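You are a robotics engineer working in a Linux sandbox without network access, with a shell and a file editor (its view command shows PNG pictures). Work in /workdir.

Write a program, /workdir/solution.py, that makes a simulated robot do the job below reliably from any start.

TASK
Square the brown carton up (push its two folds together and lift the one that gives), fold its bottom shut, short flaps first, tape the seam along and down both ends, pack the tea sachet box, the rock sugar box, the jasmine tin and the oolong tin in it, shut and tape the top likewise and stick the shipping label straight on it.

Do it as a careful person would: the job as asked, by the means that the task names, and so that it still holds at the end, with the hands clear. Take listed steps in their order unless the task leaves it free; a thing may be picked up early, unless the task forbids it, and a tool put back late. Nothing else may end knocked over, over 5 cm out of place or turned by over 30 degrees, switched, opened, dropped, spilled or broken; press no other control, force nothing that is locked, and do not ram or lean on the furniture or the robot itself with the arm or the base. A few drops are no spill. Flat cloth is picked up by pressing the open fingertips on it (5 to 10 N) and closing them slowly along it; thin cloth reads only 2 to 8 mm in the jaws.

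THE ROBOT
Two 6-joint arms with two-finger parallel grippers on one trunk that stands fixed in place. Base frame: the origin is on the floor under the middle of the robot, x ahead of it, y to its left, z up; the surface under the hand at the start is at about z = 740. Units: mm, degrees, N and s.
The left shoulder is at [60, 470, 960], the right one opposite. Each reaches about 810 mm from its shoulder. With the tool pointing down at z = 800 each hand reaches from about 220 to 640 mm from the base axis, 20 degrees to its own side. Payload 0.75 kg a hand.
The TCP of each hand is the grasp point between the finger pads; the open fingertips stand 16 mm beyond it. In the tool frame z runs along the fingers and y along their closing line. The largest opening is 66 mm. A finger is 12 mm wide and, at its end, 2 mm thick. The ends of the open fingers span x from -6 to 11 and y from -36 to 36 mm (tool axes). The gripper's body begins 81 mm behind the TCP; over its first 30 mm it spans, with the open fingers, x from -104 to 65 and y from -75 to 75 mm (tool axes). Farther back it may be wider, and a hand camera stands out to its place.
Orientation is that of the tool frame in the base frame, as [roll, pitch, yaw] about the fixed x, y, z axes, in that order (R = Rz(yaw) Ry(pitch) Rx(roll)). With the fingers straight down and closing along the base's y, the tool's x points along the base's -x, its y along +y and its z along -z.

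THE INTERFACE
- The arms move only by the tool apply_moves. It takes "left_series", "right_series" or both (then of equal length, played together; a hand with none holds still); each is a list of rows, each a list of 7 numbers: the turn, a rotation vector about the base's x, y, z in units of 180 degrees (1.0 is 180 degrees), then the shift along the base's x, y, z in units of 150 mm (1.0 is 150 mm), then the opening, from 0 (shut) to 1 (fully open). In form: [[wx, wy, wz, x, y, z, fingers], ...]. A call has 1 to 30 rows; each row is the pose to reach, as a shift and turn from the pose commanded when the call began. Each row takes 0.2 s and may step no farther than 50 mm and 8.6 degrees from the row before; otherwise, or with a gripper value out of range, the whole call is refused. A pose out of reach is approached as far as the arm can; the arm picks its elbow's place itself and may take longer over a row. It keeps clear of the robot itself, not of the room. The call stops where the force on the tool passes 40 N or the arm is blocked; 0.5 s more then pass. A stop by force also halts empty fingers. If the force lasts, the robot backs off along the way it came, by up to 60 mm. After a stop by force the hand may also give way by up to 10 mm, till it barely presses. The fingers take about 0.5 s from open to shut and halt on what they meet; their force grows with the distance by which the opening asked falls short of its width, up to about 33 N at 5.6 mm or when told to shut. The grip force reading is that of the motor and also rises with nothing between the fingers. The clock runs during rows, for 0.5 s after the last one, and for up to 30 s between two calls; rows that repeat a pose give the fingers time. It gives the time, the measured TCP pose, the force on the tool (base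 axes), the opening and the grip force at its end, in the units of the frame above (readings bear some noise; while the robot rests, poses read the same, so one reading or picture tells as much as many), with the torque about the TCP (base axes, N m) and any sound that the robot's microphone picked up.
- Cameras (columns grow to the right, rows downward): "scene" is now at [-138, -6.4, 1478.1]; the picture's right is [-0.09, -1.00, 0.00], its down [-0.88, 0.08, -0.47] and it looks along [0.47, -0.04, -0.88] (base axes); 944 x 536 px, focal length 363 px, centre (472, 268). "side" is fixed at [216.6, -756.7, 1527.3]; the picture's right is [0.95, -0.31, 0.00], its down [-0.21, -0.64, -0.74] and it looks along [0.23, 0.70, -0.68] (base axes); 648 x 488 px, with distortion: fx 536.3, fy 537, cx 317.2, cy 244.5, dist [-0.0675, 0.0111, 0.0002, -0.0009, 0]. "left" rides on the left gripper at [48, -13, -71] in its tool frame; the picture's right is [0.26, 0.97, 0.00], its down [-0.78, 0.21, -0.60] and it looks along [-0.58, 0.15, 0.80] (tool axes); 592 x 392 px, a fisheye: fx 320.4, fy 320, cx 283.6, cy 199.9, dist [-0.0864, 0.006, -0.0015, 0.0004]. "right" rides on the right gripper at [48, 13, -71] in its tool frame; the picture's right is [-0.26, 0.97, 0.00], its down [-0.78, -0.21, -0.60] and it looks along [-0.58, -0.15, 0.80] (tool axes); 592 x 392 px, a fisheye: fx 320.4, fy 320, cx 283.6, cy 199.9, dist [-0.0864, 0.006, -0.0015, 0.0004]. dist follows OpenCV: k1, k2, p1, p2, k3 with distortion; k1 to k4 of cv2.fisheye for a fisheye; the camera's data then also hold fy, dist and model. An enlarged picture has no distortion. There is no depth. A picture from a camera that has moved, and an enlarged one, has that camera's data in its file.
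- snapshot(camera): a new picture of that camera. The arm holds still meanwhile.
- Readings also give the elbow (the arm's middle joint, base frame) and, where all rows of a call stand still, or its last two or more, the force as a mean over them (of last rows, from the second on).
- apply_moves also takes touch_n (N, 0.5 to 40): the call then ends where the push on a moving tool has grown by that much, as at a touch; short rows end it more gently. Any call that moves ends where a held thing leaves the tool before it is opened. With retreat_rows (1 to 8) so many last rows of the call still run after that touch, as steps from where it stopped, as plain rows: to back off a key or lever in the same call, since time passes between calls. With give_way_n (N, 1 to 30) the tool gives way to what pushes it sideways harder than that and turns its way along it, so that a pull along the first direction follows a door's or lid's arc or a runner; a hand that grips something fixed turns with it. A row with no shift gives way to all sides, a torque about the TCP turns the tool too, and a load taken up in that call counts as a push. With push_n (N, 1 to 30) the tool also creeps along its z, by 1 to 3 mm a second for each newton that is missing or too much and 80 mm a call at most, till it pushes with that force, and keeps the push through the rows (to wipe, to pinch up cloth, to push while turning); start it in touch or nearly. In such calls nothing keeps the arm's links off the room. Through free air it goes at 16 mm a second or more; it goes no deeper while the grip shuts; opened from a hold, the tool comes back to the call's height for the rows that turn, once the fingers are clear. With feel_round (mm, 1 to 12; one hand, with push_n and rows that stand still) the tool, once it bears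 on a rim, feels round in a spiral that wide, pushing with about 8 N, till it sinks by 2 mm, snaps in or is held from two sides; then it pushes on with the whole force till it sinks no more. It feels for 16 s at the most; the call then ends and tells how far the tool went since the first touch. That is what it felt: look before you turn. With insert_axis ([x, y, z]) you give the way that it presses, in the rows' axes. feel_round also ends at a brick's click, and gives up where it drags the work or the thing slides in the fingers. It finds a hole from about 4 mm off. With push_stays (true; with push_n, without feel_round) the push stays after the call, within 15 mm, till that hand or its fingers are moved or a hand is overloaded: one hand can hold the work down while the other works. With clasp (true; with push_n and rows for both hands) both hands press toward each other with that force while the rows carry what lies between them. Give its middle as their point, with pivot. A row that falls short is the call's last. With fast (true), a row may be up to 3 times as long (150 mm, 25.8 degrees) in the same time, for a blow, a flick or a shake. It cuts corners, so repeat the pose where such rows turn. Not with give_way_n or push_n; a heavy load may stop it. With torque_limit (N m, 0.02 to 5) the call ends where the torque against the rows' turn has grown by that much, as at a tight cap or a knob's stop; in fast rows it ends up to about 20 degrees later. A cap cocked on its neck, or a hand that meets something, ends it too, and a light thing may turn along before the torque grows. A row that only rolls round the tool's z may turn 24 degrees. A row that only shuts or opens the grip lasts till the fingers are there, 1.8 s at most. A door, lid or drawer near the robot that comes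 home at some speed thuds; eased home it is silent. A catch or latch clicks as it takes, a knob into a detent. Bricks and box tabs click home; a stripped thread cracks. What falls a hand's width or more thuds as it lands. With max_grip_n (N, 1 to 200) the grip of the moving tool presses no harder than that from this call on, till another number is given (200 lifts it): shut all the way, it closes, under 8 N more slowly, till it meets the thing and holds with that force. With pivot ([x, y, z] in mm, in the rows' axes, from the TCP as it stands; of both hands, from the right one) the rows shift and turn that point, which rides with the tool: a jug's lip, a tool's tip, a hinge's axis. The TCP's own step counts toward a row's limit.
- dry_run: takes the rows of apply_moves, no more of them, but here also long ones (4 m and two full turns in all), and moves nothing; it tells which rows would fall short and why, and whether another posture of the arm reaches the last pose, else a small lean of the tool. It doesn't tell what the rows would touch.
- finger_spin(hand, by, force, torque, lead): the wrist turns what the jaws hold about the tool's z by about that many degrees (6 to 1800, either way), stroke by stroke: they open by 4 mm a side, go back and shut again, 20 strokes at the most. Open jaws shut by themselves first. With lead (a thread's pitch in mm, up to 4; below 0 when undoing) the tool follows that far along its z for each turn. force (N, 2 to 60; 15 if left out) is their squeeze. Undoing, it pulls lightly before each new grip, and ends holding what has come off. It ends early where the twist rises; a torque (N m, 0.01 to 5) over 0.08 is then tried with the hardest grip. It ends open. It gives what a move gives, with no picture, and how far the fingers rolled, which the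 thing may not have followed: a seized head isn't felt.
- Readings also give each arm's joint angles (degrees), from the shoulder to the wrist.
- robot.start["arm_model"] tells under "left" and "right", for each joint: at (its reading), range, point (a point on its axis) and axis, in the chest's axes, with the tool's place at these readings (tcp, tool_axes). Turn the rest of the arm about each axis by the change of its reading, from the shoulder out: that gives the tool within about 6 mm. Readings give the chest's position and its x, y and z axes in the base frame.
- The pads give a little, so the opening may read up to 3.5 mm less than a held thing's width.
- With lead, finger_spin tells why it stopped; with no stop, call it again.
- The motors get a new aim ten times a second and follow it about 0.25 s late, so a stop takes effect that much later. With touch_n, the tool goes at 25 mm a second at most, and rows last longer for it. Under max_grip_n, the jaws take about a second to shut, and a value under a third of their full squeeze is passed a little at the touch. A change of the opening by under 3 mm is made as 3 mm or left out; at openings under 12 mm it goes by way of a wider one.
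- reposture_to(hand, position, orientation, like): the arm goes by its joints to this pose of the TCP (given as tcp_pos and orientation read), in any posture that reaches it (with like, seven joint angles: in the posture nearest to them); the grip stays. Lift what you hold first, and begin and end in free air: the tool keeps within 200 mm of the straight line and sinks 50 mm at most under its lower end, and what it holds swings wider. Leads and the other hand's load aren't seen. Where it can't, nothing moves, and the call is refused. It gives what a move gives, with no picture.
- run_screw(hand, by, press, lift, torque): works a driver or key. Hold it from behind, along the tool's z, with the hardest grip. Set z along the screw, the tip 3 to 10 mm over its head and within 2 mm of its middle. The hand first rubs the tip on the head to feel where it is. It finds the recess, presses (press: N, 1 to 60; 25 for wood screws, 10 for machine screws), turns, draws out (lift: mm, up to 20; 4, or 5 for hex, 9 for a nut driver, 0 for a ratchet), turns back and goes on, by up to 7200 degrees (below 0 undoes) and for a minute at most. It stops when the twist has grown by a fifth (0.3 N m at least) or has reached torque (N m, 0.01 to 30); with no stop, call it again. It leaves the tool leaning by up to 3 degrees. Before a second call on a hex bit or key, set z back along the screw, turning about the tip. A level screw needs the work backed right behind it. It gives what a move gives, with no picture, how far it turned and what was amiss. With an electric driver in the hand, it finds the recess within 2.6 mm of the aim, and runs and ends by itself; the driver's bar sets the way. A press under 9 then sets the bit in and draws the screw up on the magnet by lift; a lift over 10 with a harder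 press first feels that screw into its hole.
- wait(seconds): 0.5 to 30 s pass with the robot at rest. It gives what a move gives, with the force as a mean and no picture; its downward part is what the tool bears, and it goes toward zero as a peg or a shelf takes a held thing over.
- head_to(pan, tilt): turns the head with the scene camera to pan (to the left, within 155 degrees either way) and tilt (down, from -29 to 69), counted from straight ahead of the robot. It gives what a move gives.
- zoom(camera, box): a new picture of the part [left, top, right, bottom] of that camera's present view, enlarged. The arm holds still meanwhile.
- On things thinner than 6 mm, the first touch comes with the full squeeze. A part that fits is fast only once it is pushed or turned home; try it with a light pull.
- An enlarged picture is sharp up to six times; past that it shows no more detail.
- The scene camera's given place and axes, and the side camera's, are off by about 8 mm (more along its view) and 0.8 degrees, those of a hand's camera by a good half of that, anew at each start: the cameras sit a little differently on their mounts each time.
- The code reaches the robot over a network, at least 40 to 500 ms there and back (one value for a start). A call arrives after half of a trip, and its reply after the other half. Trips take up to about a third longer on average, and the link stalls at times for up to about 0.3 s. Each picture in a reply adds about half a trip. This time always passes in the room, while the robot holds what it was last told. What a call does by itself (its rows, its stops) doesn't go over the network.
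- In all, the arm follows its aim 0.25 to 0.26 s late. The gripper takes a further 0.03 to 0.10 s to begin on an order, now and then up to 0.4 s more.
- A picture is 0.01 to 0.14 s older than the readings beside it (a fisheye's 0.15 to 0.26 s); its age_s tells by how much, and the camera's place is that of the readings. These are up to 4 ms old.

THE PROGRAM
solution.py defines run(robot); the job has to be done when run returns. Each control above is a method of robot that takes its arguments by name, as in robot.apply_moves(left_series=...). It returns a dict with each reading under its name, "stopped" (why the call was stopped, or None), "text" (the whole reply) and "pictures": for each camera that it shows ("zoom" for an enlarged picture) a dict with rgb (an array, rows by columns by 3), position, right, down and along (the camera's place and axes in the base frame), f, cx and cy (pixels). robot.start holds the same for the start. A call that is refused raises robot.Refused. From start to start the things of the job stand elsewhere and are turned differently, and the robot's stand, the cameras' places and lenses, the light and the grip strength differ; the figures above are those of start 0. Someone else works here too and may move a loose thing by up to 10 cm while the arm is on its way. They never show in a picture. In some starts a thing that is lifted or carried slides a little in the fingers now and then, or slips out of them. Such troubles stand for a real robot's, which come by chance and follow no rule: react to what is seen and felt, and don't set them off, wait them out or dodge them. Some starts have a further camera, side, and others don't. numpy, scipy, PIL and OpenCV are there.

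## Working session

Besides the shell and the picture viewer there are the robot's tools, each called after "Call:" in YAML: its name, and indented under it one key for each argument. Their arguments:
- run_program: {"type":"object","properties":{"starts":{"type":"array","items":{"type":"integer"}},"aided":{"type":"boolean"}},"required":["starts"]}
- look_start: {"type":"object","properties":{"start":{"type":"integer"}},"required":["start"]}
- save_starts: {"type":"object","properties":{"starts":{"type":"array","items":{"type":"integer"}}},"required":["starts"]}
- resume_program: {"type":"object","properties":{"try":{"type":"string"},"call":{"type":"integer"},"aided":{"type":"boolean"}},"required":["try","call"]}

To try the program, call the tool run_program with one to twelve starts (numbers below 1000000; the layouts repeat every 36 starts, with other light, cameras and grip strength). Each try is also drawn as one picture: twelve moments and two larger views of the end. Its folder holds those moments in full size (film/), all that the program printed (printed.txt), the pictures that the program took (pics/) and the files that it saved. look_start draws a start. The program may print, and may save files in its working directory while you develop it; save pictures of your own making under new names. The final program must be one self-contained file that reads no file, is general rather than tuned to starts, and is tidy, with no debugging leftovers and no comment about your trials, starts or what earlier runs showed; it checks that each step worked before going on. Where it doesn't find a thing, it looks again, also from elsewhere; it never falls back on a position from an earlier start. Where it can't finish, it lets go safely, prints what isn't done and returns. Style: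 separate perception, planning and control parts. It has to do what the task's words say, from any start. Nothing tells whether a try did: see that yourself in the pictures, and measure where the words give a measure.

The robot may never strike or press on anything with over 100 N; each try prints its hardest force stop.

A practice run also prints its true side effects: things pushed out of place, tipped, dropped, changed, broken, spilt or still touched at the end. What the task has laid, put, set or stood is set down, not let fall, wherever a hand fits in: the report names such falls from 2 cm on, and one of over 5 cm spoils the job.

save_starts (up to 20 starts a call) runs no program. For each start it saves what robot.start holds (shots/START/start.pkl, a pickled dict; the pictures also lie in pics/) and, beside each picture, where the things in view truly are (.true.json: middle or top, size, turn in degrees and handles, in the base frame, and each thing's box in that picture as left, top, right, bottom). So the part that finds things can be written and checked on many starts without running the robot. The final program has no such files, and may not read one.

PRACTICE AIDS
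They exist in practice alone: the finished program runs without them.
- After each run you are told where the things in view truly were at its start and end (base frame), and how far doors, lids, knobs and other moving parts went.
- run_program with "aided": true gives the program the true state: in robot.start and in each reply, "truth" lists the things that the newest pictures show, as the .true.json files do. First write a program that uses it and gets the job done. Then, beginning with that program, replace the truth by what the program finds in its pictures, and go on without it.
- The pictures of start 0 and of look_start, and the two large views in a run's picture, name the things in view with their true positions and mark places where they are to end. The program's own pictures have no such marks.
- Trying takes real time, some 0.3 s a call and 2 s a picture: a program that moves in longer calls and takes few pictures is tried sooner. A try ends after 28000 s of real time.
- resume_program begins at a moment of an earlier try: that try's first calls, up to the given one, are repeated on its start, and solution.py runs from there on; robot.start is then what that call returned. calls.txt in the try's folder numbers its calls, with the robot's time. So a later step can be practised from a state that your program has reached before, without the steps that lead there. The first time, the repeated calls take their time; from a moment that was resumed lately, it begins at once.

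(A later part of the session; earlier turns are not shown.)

View /workdir/tmp/m.png

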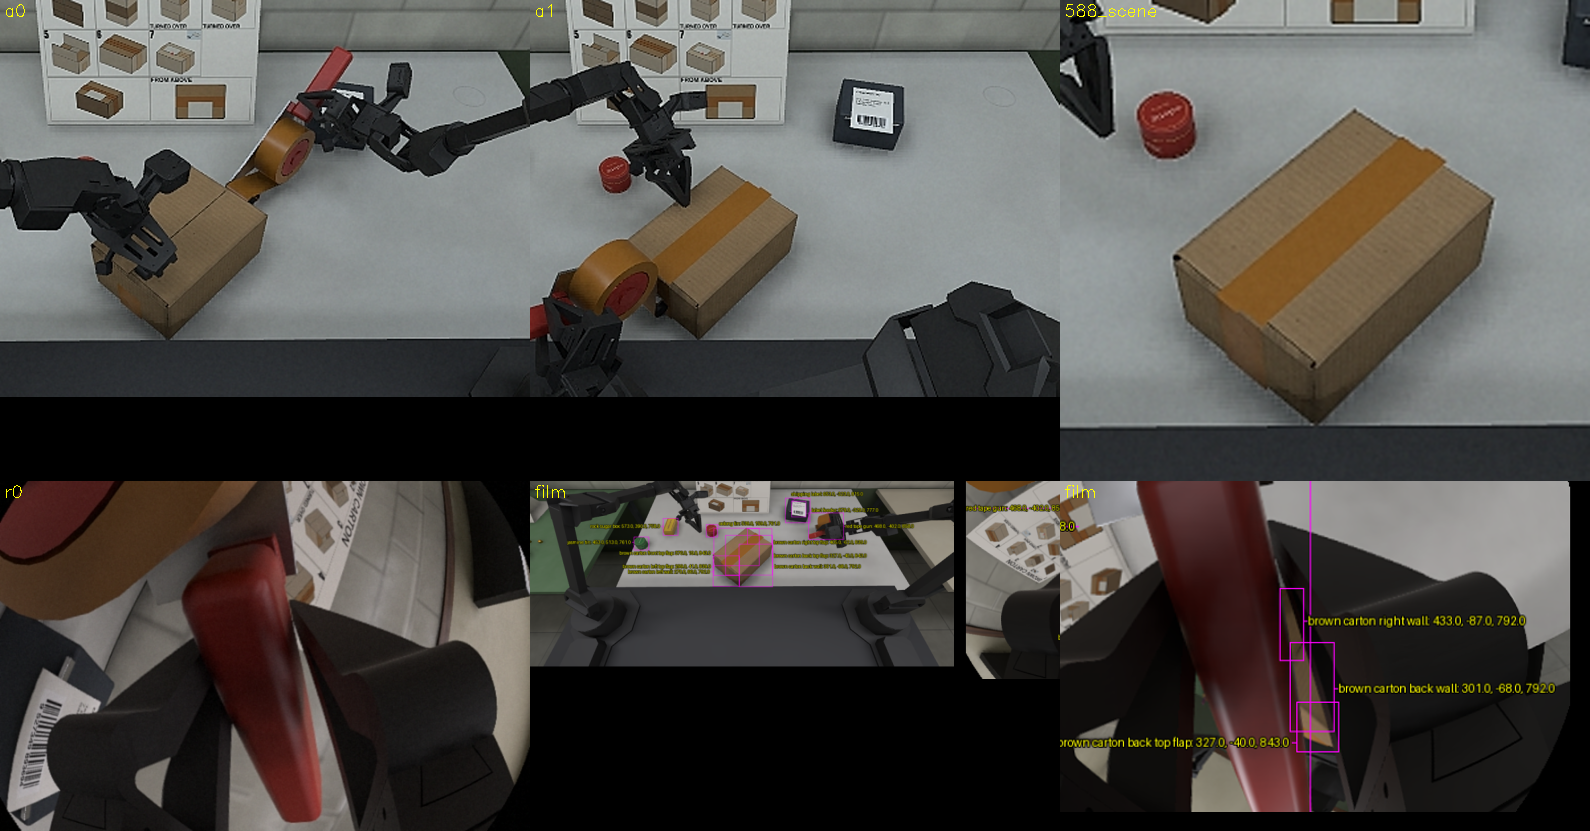

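```bash
cd /workdir && ls && wc -l src/*.py exp/lib*.py && cat src/a_geom.py src/b_control.py
```

```text
__pycache__
bld.sh
dev.py
exp
last.sh
mk.sh
mock.py
mont.py
pics
runs
shots
solution.py
src
start0
tmp
  145 src/a_geom.py
  275 src/b_control.py
  143 src/c_camera.py
  171 src/xlib.py
   77 src/z_dev.py
  107 exp/lib1.py
   88 exp/lib2.py
   62 exp/lib3.py
 1068 total
"""Erects, packs, tapes and labels a carton with two arms.

The parts are: geometry and the arm's model, control, perception, planning, and the job's steps.
Lengths are in mm, angles in degrees and forces in N, all in the robot's base frame.
"""
import copy
from collections import namedtuple

import cv2
import numpy as np
from scipy import ndimage, optimize
from scipy.spatial.transform import Rotation


# ======================================================================================
# Geometry and the arm's model
# ======================================================================================

X, Y, Z = np.eye(3)
LEFT, RIGHT = 'left', 'right'
HANDS = (LEFT, RIGHT)
OUTWARD = {LEFT: 1, RIGHT: -1}

TABLE = 740.0
PLATFORM_EDGE, PLATFORM_TOP = 165.0, 833.0

JOINT_LOW = np.array([-173, -102, 6, -173, -103, -173.0])
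JOINT_HIGH = np.array([173, 68, 174, 173, 124, 173.0])
UPPER_ARM, FOREARM, HAND_LENGTH = np.array([60.0, 0, 300]), 300.0, 199.7
FULL_OPENING = 66.0
TIP = np.array([0, 0, 16.0])
TOE = np.array([-6, 0, 16.0])    # the fingertips' corner on their straight side
HEEL = np.array([6, 0, 16.0])    # and on their tapered side


class Trouble(Exception):
    """A step cannot be done."""


def vec(*values):
    return np.array(values, float)


def unit(v):
    return np.asarray(v, float) / np.linalg.norm(v)


def flat(v):
    return vec(v[0], v[1], 0)


def at_height(p, z):
    return vec(p[0], p[1], z)


def cos(angle):
    return np.cos(np.radians(angle))


def sin(angle):
    return np.sin(np.radians(angle))


def atan2(y, x):
    return np.degrees(np.arctan2(y, x))


def wrap(angle, period=360):
    return (angle + period / 2) % period - period / 2


def heading(v):
    return atan2(v[1], v[0])


def toward(angle):
    return vec(cos(angle), sin(angle), 0)


def rot(axis, angle):
    x, y, z = unit(axis)
    cross = np.array([[0, -z, y], [z, 0, -x], [-y, x, 0]])
    return np.eye(3) + sin(angle) * cross + (1 - cos(angle)) * cross @ cross


def turn_of(R):
    """The rotation vector of R, in degrees."""
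    return np.degrees(Rotation.from_matrix(R).as_rotvec())


def turned_by(v):
    return Rotation.from_rotvec(np.radians(v)).as_matrix()


def frame(z, x):
    """Axes whose z is as given and whose x is as near to the given one as can be."""
    z = unit(z)
    x = unit(x - z * (x @ z))
    return np.column_stack([x, np.cross(z, x), z])


DOWN = frame(-Z, -X)
WRIST_TO_TOOL = frame(X, -Z)


def shoulder(hand):
    return vec(60, 470 * OUTWARD[hand], 960)


def arm_chain(hand, q):
    """For joint angles q: a point on each joint's axis, the axes, and the tool's position and axes."""
    s = -OUTWARD[hand]
    waist = rot(Z, s * q[0])
    elbow = shoulder(hand) + waist @ rot(Y, q[1]) @ UPPER_ARM
    forearm = waist @ rot(Y, q[1] + q[2] - 90)
    wrist = elbow + forearm[:, 0] * FOREARM
    bent = forearm @ rot(X, s * q[3]) @ rot(Y, q[4])
    R = bent @ rot(X, s * q[5]) @ WRIST_TO_TOOL
    points = np.array([shoulder(hand), shoulder(hand), elbow, wrist, wrist, wrist])
    axes = np.array([s * Z, waist[:, 1], waist[:, 1], s * forearm[:, 0], bent[:, 1], s * bent[:, 0]])
    return points, axes, wrist + R[:, 2] * HAND_LENGTH, R


def postures(hand, p, R):
    """All joint angles within range that put the tool at this pose."""
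    s = -OUTWARD[hand]
    w = p - R[:, 2] * HAND_LENGTH - shoulder(hand)
    out, span, upper = np.hypot(w[0], w[1]), np.linalg.norm(w), np.linalg.norm(UPPER_ARM)
    if not 80 < span < upper + FOREARM - 2:
        return []
    lean = atan2(out, w[2]) - np.degrees(np.arccos((upper ** 2 + span ** 2 - FOREARM ** 2) / (2 * upper * span)))
    lift = lean - atan2(UPPER_ARM[0], UPPER_ARM[2])
    pitch = atan2(upper * cos(lean) - w[2], out - upper * sin(lean))
    M = (rot(Z, heading(w)) @ rot(Y, pitch)).T @ R @ WRIST_TO_TOOL.T
    bend = np.degrees(np.arccos(np.clip(M[0, 0], -1, 1)))
    twist, roll = atan2(M[1, 0], -M[2, 0]), atan2(M[0, 1], M[0, 2])
    arm = (s * heading(w), lift, pitch + 90 - lift)
    both = (vec(*arm, s * twist, bend, s * roll), vec(*arm, s * wrap(twist + 180), -bend, s * wrap(roll + 180)))
    return [q for q in both if (q >= JOINT_LOW).all() and (q <= JOINT_HIGH).all()]


def next_posture(hand, p, R, q, jump=40):
    """The posture for this pose that follows on from q, or None."""
    near = [n for n in postures(hand, p, R) if np.abs(n - q).max() < jump]
    return min(near, key=lambda n: np.abs(n - q).max()) if near else None


# ======================================================================================
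# Control
# ======================================================================================

FRICTION_LAG = np.array([0.18, 0.22, 0.13, 0.18, 0.25, 0.23])  # degrees that an unloaded joint trails by
STIFFNESS = np.array([2.7, 2.6, 3.0, 1.27, 1.3, 0.6])         # N m per degree
NO_FORCE = np.zeros(3)

# A tool pose, the opening in mm, and a force for the tool to exert at a point given in its own axes.
Goal = namedtuple('Goal', 'p R opening force point', defaults=(None, NO_FORCE, TIP))


class Unreachable(Trouble):
    pass


def joint_lead(hand, q, play, force, point):
    """How far the joints' aim must lead q to make up for friction and sag and to exert the force."""
    points, axes, p, R = arm_chain(hand, q)
    out = np.cross(axes[1], Z)
    upper, fore = (points[2] - points[1]) @ out / 300, (points[3] - points[2]) @ out / 300
    droop = axes @ np.cross(R[:, 2], -Z)
    sag = vec(0, upper + 0.7 * fore + 0.15 * droop[1], 0.45 * fore + 0.1 * droop[2], 0.45 * droop[3],
              0.25 * droop[4], 0)
    torque = np.sum(axes * np.cross(p + R @ point - points, force), axis=1) / 1000
    flex = torque / STIFFNESS
    return (FRICTION_LAG + 0.72 * np.abs(sag - 0.3 * flex)) * play - 1.05 * sag + flex


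def between(a, b, share):
    R = turned_by(turn_of(b.R @ a.R.T) * share) @ a.R
    mix = [u + (v - u) * share for u, v in ((a.p, b.p), (a.opening, b.opening), (a.force, b.force))]
    return Goal(mix[0], R, mix[1], mix[2], b.point)


def cut(last, ways, step, turn):
    """Cuts the hands' ways, which are played together and follow on from their last goals, into short steps."""
    fine = {hand: [] for hand in ways}
    for goals in zip(*ways.values()):
        goals = {hand: goal if goal.opening is not None else goal._replace(opening=last[hand].opening)
                 for hand, goal in zip(ways, goals)}
        count = max(max(np.linalg.norm(goal.p - last[hand].p) / step,
                        np.linalg.norm(turn_of(goal.R @ last[hand].R.T)) / turn,
                        np.linalg.norm(goal.force - last[hand].force) / 5, 1) for hand, goal in goals.items())
        count = int(np.ceil(count - 1e-6))
        for hand, goal in goals.items():
            fine[hand] += [between(last[hand], goal, (k + 1) / count) for k in range(count)]
        last = goals
    return fine


class Arm:
    """What is wanted of one arm, what it was told, and what it reads."""

    def __init__(self, hand, reply):
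        self.hand = hand
        self.offsets = np.zeros(6)
        self.read(reply)
        self.goal = Goal(self.p, self.R, self.opening)
        self.trim = np.zeros(3), np.eye(3)
        self.plan_q, self.play = self.q, np.zeros(6)
        self.sent = self.aim(self.goal, self.q, self.play)

    def read(self, reply):
        self.told = (vec(*reply[self.hand + '_tcp_pos']),
                     Rotation.from_euler('xyz', reply[self.hand + '_orientation'], degrees=True).as_matrix())
        rough = np.delete(reply[self.hand + '_joint angles'], 2)
        exact = next_posture(self.hand, *self.told, rough, jump=3)
        self.q = (rough if exact is None else exact) + self.offsets
        self.p, self.R = arm_chain(self.hand, self.q)[2:]
        self.force = vec(*reply[self.hand + '_contact_force'])
        self.opening = float(reply[self.hand + '_gripper_width'])

    def calibrate(self, offsets):
        """From now on, poses are those that the arm truly has if its joints are that far beyond their readings."""
        change, self.offsets = offsets - self.offsets, offsets.copy()
        self.q, self.plan_q = self.q + change, self.plan_q + change
        self.p, self.R = arm_chain(self.hand, self.q)[2:]
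        p, R = arm_chain(self.hand, self.plan_q)[2:]
        self.goal = self.goal._replace(p=p, R=R)

    def at(self, point):
        return self.p + self.R @ point

    def miss(self, point=TIP):
        """From where a point of the tool is to where it is wanted."""
        return self.goal.p + self.goal.R @ point - self.at(point)

    def aim(self, goal, q, play):
        p, R = arm_chain(self.hand, q - self.offsets + joint_lead(self.hand, q, play, goal.force, goal.point))[2:]
        return p + self.trim[0], R @ self.trim[1]

    def plan(self, goals):
        """For each goal of a finely cut way: the goal, its posture, the joints' play and the pose to ask for."""
        q, play, rows = self.plan_q, self.play, []
        for goal in goals:
            new = next_posture(self.hand, goal.p, goal.R, q)
            if new is None:
                raise Unreachable(f'the {self.hand} arm cannot reach {np.round(goal.p)}')
            q, play = new, np.clip(play + (new - q) / 0.1, -1, 1)
            rows.append((goal, q, play, self.aim(goal, q, play)))
        return rows

    def learn(self):
        """In free air, what the tool misses its goal by is added to all further aims."""
        self.trim = self.trim[0] + self.goal.p - self.p, self.trim[1] @ self.R.T @ self.goal.R
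        self.plan_q = self.q

    def learn_across(self, normal):
        """The same for a tool that bears on something with this normal: only what it misses by across that."""
        miss = self.miss(self.goal.point)
        self.trim = self.trim[0] + 0.8 * (miss - normal * (miss @ normal)), self.trim[1]

    def stay(self):
        """Takes the place where the tool stands for its goal."""
        self.goal = self.goal._replace(p=self.p, R=self.R, force=NO_FORCE)
        self.plan_q = self.q


class Motion:
    """Moves the arms along straight ways, making up for their soft joints."""

    def __init__(self, robot):
        self.robot = robot
        self.arms = {hand: Arm(hand, robot.start) for hand in HANDS}

    def __getitem__(self, hand):
        return self.arms[hand]

    def call(self, name, **arguments):
        reply = getattr(self.robot, name)(**arguments)
        if 'left_tcp_pos' in reply:
            for arm in self.arms.values():
                arm.read(reply)
        return reply

    def cut(self, ways, step, turn):
        """The ways in short steps, shorter still where the wrist's joints turn fast."""
        ahead = list(zip(*cut({hand: self[hand].goal for hand in ways}, ways, step, turn).values()))
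        done, now = [[self[hand].goal for hand in ways]], [self[hand].plan_q for hand in ways]
        while ahead:
            then = [next_posture(hand, goal.p, goal.R, q, jump=16) for hand, goal, q in zip(ways, ahead[0], now)]
            stuck = [k for k, q in enumerate(then) if q is None]
            if not stuck:
                done.append(ahead.pop(0))
                now = then
                continue
            a, b = done[-1][stuck[0]], ahead[0][stuck[0]]
            if np.linalg.norm(b.p - a.p) / 4 + np.linalg.norm(turn_of(b.R @ a.R.T)) < 0.3:
                raise Unreachable(f'the {list(ways)[stuck[0]]} arm cannot reach {np.round(b.p)}')
            ahead.insert(0, [between(u, v, 0.5) for u, v in zip(done[-1], ahead[0])])
        return dict(zip(ways, zip(*done[1:])))

    def reaches(self, ways):
        try:
            for hand, goals in self.cut(ways, 28, 5.5).items():
                self[hand].plan(goals)
        except Unreachable:
            return False
        return True

    def move(self, ways, step=28, turn=5.5, free=True, **options):
        """Plays the hands' ways (lists of goals). Returns why the robot stopped early, or None.

        free says that the hands end in free air, so that what they miss by can be learned from.
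        """
        plans = {hand: self[hand].plan(goals) for hand, goals in self.cut(ways, step, turn).items()}
        count = len(next(iter(plans.values())))
        for first in range(0, count, 24):
            part = {hand: rows[first:first + 24] for hand, rows in plans.items()}
            reply = self.call('apply_moves', **self.series(part), **options)
            for hand, rows in part.items():
                arm = self[hand]
                arm.goal, arm.plan_q, arm.play, arm.sent = rows[-1]
            if reply['stopped']:
                if 'now the measured one' in reply['stopped']:
                    for arm in self.arms.values():
                        arm.stay()
                        arm.sent = arm.told
                return reply['stopped']
        if free:
            for hand in ways:
                self[hand].learn()
        return None

    def series(self, part):
        """The rows for apply_moves; an overlong step is halved for all hands."""
        rows = {}
        for hand, plan in part.items():
            p0, R0 = self[hand].sent
            rows[hand] = np.array([[0] * 6 + [self[hand].goal.opening]]
                                  + [[*turn_of(R @ R0.T), *(p - p0), goal.opening] for goal, _, _, (p, R) in plan])
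        steps = np.max([np.maximum(np.linalg.norm(np.diff(r[:, :3], axis=0), axis=1) / 8.3,
                                   np.linalg.norm(np.diff(r[:, 3:6], axis=0), axis=1) / 48) for r in rows.values()], 0)
        times = np.concatenate([k + np.arange(1, int(s) + 2) / (int(s) + 1) for k, s in enumerate(steps)])
        scale = [180] * 3 + [150] * 3 + [FULL_OPENING]
        series = {}
        for hand, r in rows.items():
            r = np.column_stack([np.interp(times, np.arange(len(r)), column) for column in r.T]) / scale
            r[:, 6] = np.clip(r[:, 6], 0, 1)
            series[hand + '_series'] = r.tolist()
        return series

    def posture_for(self, hand, goals):
        """The posture to begin this way in so that it can be followed to its end, and the room that it leaves."""
        fine = [goals[0]] + cut({hand: goals[0]._replace(opening=0)}, {hand: goals[1:]}, 28, 5.5)[hand]
        options = []
        for first in postures(hand, goals[0].p, goals[0].R):
            q, room = first, 180
            for goal in fine:
                q = next_posture(hand, goal.p, goal.R, q)
                if q is None:
                    break
                room = min(room, (q - JOINT_LOW).min(), (JOINT_HIGH - q).min(), abs(q[4]))
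            else:
                options.append((min(room, 12) - 10 * (first[4] * self[hand].q[4] < 0), room, first))
        if not options:
            raise Unreachable(f'the {hand} arm cannot follow its way from {np.round(goals[0].p)}')
        return max(options, key=lambda option: option[0])[:0:-1]

    def swing(self, ways):
        """Brings the hands, joint by joint, to where these ways begin, in postures that suit the whole ways."""
        ends = {hand: self.posture_for(hand, goals)[0] for hand, goals in ways.items()}
        count = int(max(np.abs(ends[hand] - self[hand].plan_q) @ vec(.35, .35, .3, .15, .2, .18) for hand in ways)) + 1
        fine = {}
        for hand, q in ends.items():
            goal = ways[hand][0]
            fine[hand] = [Goal(*arm_chain(hand, step)[2:], goal.opening, point=goal.point)
                          for step in np.linspace(self[hand].plan_q, q, count + 1)[1:]]
        stopped = self.move(fine, step=40, turn=7.5)
        for hand, q in ends.items():
            if np.abs(self[hand].q - q).max() > 30:
                print('branch differs', hand, self[hand].q, q)
        return stopped

    def reposture(self, hand, goal, q):
        """Brings a hand to the goal by its joints, into the posture q."""
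        arm = self[hand]
        arm.trim, arm.play = (np.zeros(3), np.eye(3)), np.zeros(6)
        p, R = arm.aim(goal, q, arm.play)
        self.call('reposture_to', hand=hand, position=p.tolist(), like=np.insert(q - arm.offsets, 2, 0).tolist(),
                  orientation=Rotation.from_matrix(R).as_euler('xyz', degrees=True).tolist())
        arm.goal, arm.plan_q, arm.sent = goal._replace(opening=arm.goal.opening), q, (p, R)

    def go(self, hand, *goals, **options):
        return self.move({hand: list(goals)}, **options)

    def shifted(self, hand, by, **changes):
        goal = self[hand].goal
        return goal._replace(p=goal.p + by, **changes)

    def shift(self, hand, by, **options):
        return self.go(hand, self.shifted(hand, by), **options)

    def settle(self, *hands, within=1.2):
        """Brings hands in free air closer to their goals."""
        for _ in range(2):
            off = [hand for hand in hands if np.linalg.norm(self[hand].miss()) > within]
            if off:
                self.move({hand: [self[hand].goal] for hand in off})

    def grip(self, hand, opening, **options):
        return self.go(hand, self[hand].goal._replace(opening=opening), free=False, **options)

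    def feel(self, hand, direction, reach, lag=2.5, step=3.0, point=TIP):
        """Goes on in short steps till the tool is held back by lag. Says whether it was."""
        start = self[hand].miss(point) @ direction
        for _ in range(int(np.ceil(reach / step))):
            if self.shift(hand, direction * step, free=False):
                return True
            if self[hand].miss(point) @ direction - max(min(start, 1.0), -1.0) > lag:
                return True
        return False
```

```bash
cd /workdir && cat src/c_camera.py src/z_dev.py
```

```text
# ======================================================================================
# Perception: pictures and the cameras' calibration
# ======================================================================================

class View:
    """A picture with the place and axes (right, down, along) of its camera."""

    def __init__(self, picture):
        self.rgb = np.ascontiguousarray(picture['rgb'])
        self.position = vec(*picture['position'])
        u, _, v = np.linalg.svd(np.column_stack([picture['right'], picture['down'], picture['along']]))
        self.axes = u @ v
        self.focal = vec(picture['f'], picture.get('fy') or picture['f'])
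        self.centre = vec(picture['cx'], picture['cy']) - 0.5
        self.fisheye = vec(*picture['dist']) if picture.get('model') == 'fisheye' else None
        self.size = vec(*self.rgb.shape[1::-1])

    def stretch(self, angle):
        return 1 + sum(k * angle ** (2 * i + 2) for i, k in enumerate(self.fisheye))

    def project(self, points):
        """The pixels of these points; for a point behind the camera, one far outside of the picture."""
        local = (np.asarray(points) - self.position) @ self.axes
        across, ahead = local[..., :2], local[..., 2:]
        if self.fisheye is None:
            return self.centre + self.focal * across / np.maximum(ahead, 1e-2)
        radius = np.linalg.norm(across, axis=-1, keepdims=True) + 1e-9
        angle = np.arctan2(radius, ahead)
        return self.centre + self.focal * across / radius * angle * self.stretch(np.minimum(angle, 1.4))

    def bearings(self, pixels):
        """The directions of these pixels in the camera's own axes."""
        across = (np.asarray(pixels, float) - self.centre) / self.focal
        radius = np.linalg.norm(across, axis=-1, keepdims=True) + 1e-9
        angle = np.arctan(radius)
        if self.fisheye is not None:
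            for _ in range(8):
                angle = radius / self.stretch(angle)
        return np.concatenate([across / radius * np.sin(angle), np.cos(angle)], axis=-1)

    def on_level(self, pixels, z):
        """Where the rays of these pixels meet the level z."""
        rays = self.bearings(pixels) @ self.axes.T
        return self.position + rays * (z - self.position[2]) / np.minimum(rays[..., 2:], -1e-3)

    def shows(self, pixels, border=2):
        return ((pixels >= border) & (pixels <= self.size - 1 - border)).all(axis=-1)


# A picture as it came, the hand that carried its camera (None for the head), and that arm's joint readings.
Shot = namedtuple('Shot', 'view hand q')


def landmarks(view):
    """Bearings and descriptors of distinctive spots, leaving out the dark parts of the robot."""
    grey = cv2.cvtColor(view.rgb, cv2.COLOR_RGB2GRAY)
    dark = cv2.morphologyEx((view.rgb.max(axis=2) < 0.4 * np.percentile(grey, 90)).astype(np.uint8),
                            cv2.MORPH_OPEN, np.ones((5, 5)))
    spots, marks = cv2.SIFT_create(1200, contrastThreshold=0.02).detectAndCompute(
        grey, 1 - cv2.dilate(dark, np.ones((7, 7))))
    if len(spots) < 12:
        return np.zeros((0, 3)), np.zeros((0, 128), np.float32)
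    return view.bearings(vec(*[spot.pt for spot in spots]) - 0.25), np.sqrt(marks / marks.sum(axis=1)[:, None])


def shared(first, second):
    """The bearings of the landmarks that two pictures have in common."""
    none = np.zeros((0, 3)), np.zeros((0, 3))
    if not len(first[0]) or not len(second[0]):
        return none
    likeness = first[1] @ second[1].T
    best = likeness.argmax(axis=1)
    second_best, top = np.partition(likeness, -2, axis=1)[:, -2:].T
    clear = (1 - top < 0.6 * (1 - second_best)) & (likeness.argmax(axis=0)[best] == np.arange(len(best)))
    a, b = first[0][clear], second[0][best[clear]]
    if len(a) < 10:
        return none
    fits = cv2.findEssentialMat(a[:, :2] / a[:, 2:], b[:, :2] / b[:, 2:], np.eye(3), cv2.RANSAC, 0.999, 0.004)[1]
    return (a[fits[:, 0] > 0], b[fits[:, 0] > 0]) if fits is not None and fits.sum() >= 10 else none


class Calibration:
    """The errors of the joints' readings and of the cameras' mounts.

    They are found as those with which the rays to a landmark from different pictures meet.
    """
    JOINTS = {LEFT: slice(0, 6), RIGHT: slice(6, 12)}
    MOUNTS = {LEFT: slice(12, 18), RIGHT: slice(18, 24), None: slice(24, 30)}
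    SPREAD = vec(*[1, 0.5, 0.7, 2.5, 2.5, 2.5] * 2, *[3, 3, 3, 0.3, 0.3, 0.3] * 2, 10, 10, 10, 0.8, 0.8, 0.8)

    def __init__(self):
        self.errors = np.zeros(30)
        self.shots, self.marks, self.pairs = [], [], []

    def offsets(self, hand):
        return self.errors[self.JOINTS[hand]]

    def placed(self, shot, errors):
        """Where the camera truly was."""
        mount = errors[self.MOUNTS[shot.hand]]
        if shot.hand is None:
            return shot.view.position + mount[:3], turned_by(mount[3:]) @ shot.view.axes
        p0, R0 = arm_chain(shot.hand, shot.q)[2:]
        p, R = arm_chain(shot.hand, shot.q + errors[self.JOINTS[shot.hand]])[2:]
        return p + R @ (R0.T @ (shot.view.position - p0) + mount[:3]), R @ turned_by(mount[3:]) @ R0.T @ shot.view.axes

    def corrected(self, shot):
        view = copy.copy(shot.view)
        view.position, view.axes = self.placed(shot, self.errors)
        return view

    def add(self, shot):
        marks = landmarks(shot.view)
        for index, other in enumerate(self.shots):
            if np.linalg.norm(other.view.position - shot.view.position) > 40:
                self.pairs += [(index, len(self.shots), a, b) for a, b in zip(*shared(self.marks[index], marks))]
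        self.shots.append(shot)
        self.marks.append(marks)

    def solve(self):
        """Returns how uncertain the fingertips' places remain."""
        if len(self.pairs) < 100:
            return np.inf
        first, second, a, b = map(np.array, zip(*self.pairs))

        def misses(errors):
            places, axes = map(np.array, zip(*[self.placed(shot, errors) for shot in self.shots]))
            base = places[second] - places[first]
            u, v = np.einsum('nij,nj->ni', axes[first], a), np.einsum('nij,nj->ni', axes[second], b)
            nu, nv = np.cross(base, u), np.cross(base, v)
            return 320 * np.sum(nu * v, axis=1) / np.sqrt(np.sum(nu ** 2 + nv ** 2, axis=1))

        for reach in (30, 15, 8, 4, 2, 1, 0.7, 0.7, 0.7, 0.7):
            now = misses(self.errors)
            slopes = np.column_stack([(misses(self.errors + step) - now) / 0.01 for step in np.eye(30) * 0.01])
            weights = 1 / (1 + (now / reach) ** 2) ** 2
            normal = slopes.T @ (slopes * weights[:, None]) + np.diag(self.SPREAD ** -2)
            self.errors -= np.linalg.solve(normal, slopes.T @ (weights * now) + self.errors / self.SPREAD ** 2)
        doubt = np.sqrt(np.diag(np.linalg.inv(normal)))
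        levers = np.radians([500, 500, 400, 200, 200, 0])
        return max(np.linalg.norm(doubt[part] * levers) for part in self.JOINTS.values())


# ---------------------------------------------------------------- dev harness
import sys, pickle, glob, json, os
np.set_printoptions(precision=1, suppress=True, linewidth=200)
def iv(v): return '(' + ','.join('%.0f' % x for x in v) + ')'
class Spy:
    """wraps the robot: counts calls, keeps the truth"""
    def __init__(s, robot, n=0):
        s.r = robot; s.start = robot.start; s.Refused = robot.Refused; s.n = n; s.last = robot.start; s.truth = {}; s.fresh = set(); s.seen = set(); s.note(robot.start)
    def note(s, r):
        if 'truth' in r:
            s.fresh = {t['name'] for t in r['truth']}; s.truth.update({t['name']: t for t in r['truth']})
    def __getattr__(s, name):
        def f(**kw):
            r = getattr(s.r, name)(**kw); s.n += 1; s.last = r; s.note(r)
            for l in r.get('text', '').split('\n'):
                if l.strip() and not 'joints allow' in l and not l.startswith(('time_s', 'left_', 'right_', 'chest', 'head pan', 'stopped in', 'truth')) and name in ('apply_moves', 'wait') and l[:40] not in s.seen: print('   !! [%d]' % s.n, l[:400]); s.seen.add(l[:40] if 'reach' not in l and 'ound' not in l and 'heard' not in l else '')
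            if r.get('stopped'): print('   !! [%d] STOP' % s.n, str(r['stopped'])[:150])
            return r
        return f
SPY = None
def angs():
    T = SPY.truth
    s = ' '.join(sorted(''.join(w[0] for w in n.split()[2:]).upper() + ':%.0f' % t['now'] for n, t in T.items() if 'now' in t and n in SPY.fresh))
    if 'brown carton' in SPY.fresh: t = T['brown carton']; s += ' %s y%.0f t%.0f' % (iv(t['centre']), t['yaw'], t['tilt'])
    return s
TF = (0.7, vec(-3, 2, 0))
def tf(p): return rot(Z, TF[0]) @ vec(*p) + TF[1]
def cen(n): return tf(SPY.truth[('brown carton ' + n).strip()]['centre'])
def inject(m):
    c = Calibration(); c.errors = pickle.load(open('/workdir/runs/055_start31/cal.pkl', 'rb'))
    for h in HANDS:
        m[h].__dict__.setdefault('offsets', np.zeros(6)); m[h].calibrate(c.offsets(h))
def rep(m, tag='', hands=HANDS, a=True):
    o = '[%d] %s' % (SPY.n, tag)
    for h in hands:
        k = m[h]; o += ' | %s p%s miss%s r%.0f F%s w%.0f' % (h[0], iv(k.p), iv(k.miss()), np.linalg.norm(turn_of(k.goal.R @ k.R.T)), iv(k.force), k.opening)
    global _A
    n = angs(); print(o + ('\n      ' + n if a and n != _A else '')); _A = n if a else _A
_A = ''
def savepic(name, p):
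    cv2.imwrite(name + '.png', p['rgb'][..., ::-1])
    json.dump({k: (v.tolist() if hasattr(v, 'tolist') else v) for k, v in p.items() if k != 'rgb'}, open(name + '.json', 'w'))
_P = {}
def snap(cam, name=None):
    p = SPY.snapshot(camera=cam)['pictures'][cam]; _P[cam] = p
    if name: savepic(name, p)
    return p
def look(cam, P, half, name):
    pic = _P.get(cam) or snap(cam); d = P - pic['position']; z = d @ pic['along']
    c = vec(pic['cx'], pic['cy']) + pic['f'] * vec(d @ pic['right'], d @ pic['down']) / z; r = pic['f'] * half / z; H, W = pic['rgb'].shape[:2]
    p = SPY.zoom(camera=cam, box=[int(v) for v in (max(0, c[0] - r), max(0, c[1] - r), min(W, c[0] + r), min(H, c[1] + r))])['pictures']['zoom']
    savepic(name, p); return p
class _Pk(pickle.Pickler):
    def persistent_id(s, o):
        if isinstance(o, Spy): return ('spy',)
        if isinstance(o, type) and globals().get(o.__name__) is o and o.__module__ == __name__: return ('cls', o.__name__)
    def reducer_override(s, o):
        c = type(o)
        if globals().get(c.__name__) is c and c.__module__ == __name__ and not isinstance(o, Spy):
            if isinstance(o, tuple): return c, tuple(o)
            return object.__new__, (c,), o.__dict__
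        return NotImplemented
class _Up(pickle.Unpickler):
    def persistent_load(s, i): return SPY if i[0] == 'spy' else globals()[i[1]]
def keep(state, tag=''):
    _Pk(open('ck%d.pkl' % SPY.n, 'wb')).dump((state, SPY.truth)); print('== checkpoint %d %s' % (SPY.n, tag))
def begin(robot, src=None):
    global SPY
    sys.stdout = open('log.txt', 'w', buffering=1)
    SPY = Spy(robot, src[1] if src else 0)
    if src:
        fs = glob.glob('/workdir/runs/%03d_%s/ck%d.pkl' % (src[0], src[2] if len(src) > 2 else '*', src[1]))
        state, truth = _Up(open(fs[0], 'rb')).load(); truth.update(SPY.truth); SPY.truth = truth
        return state
MOCK = False
```

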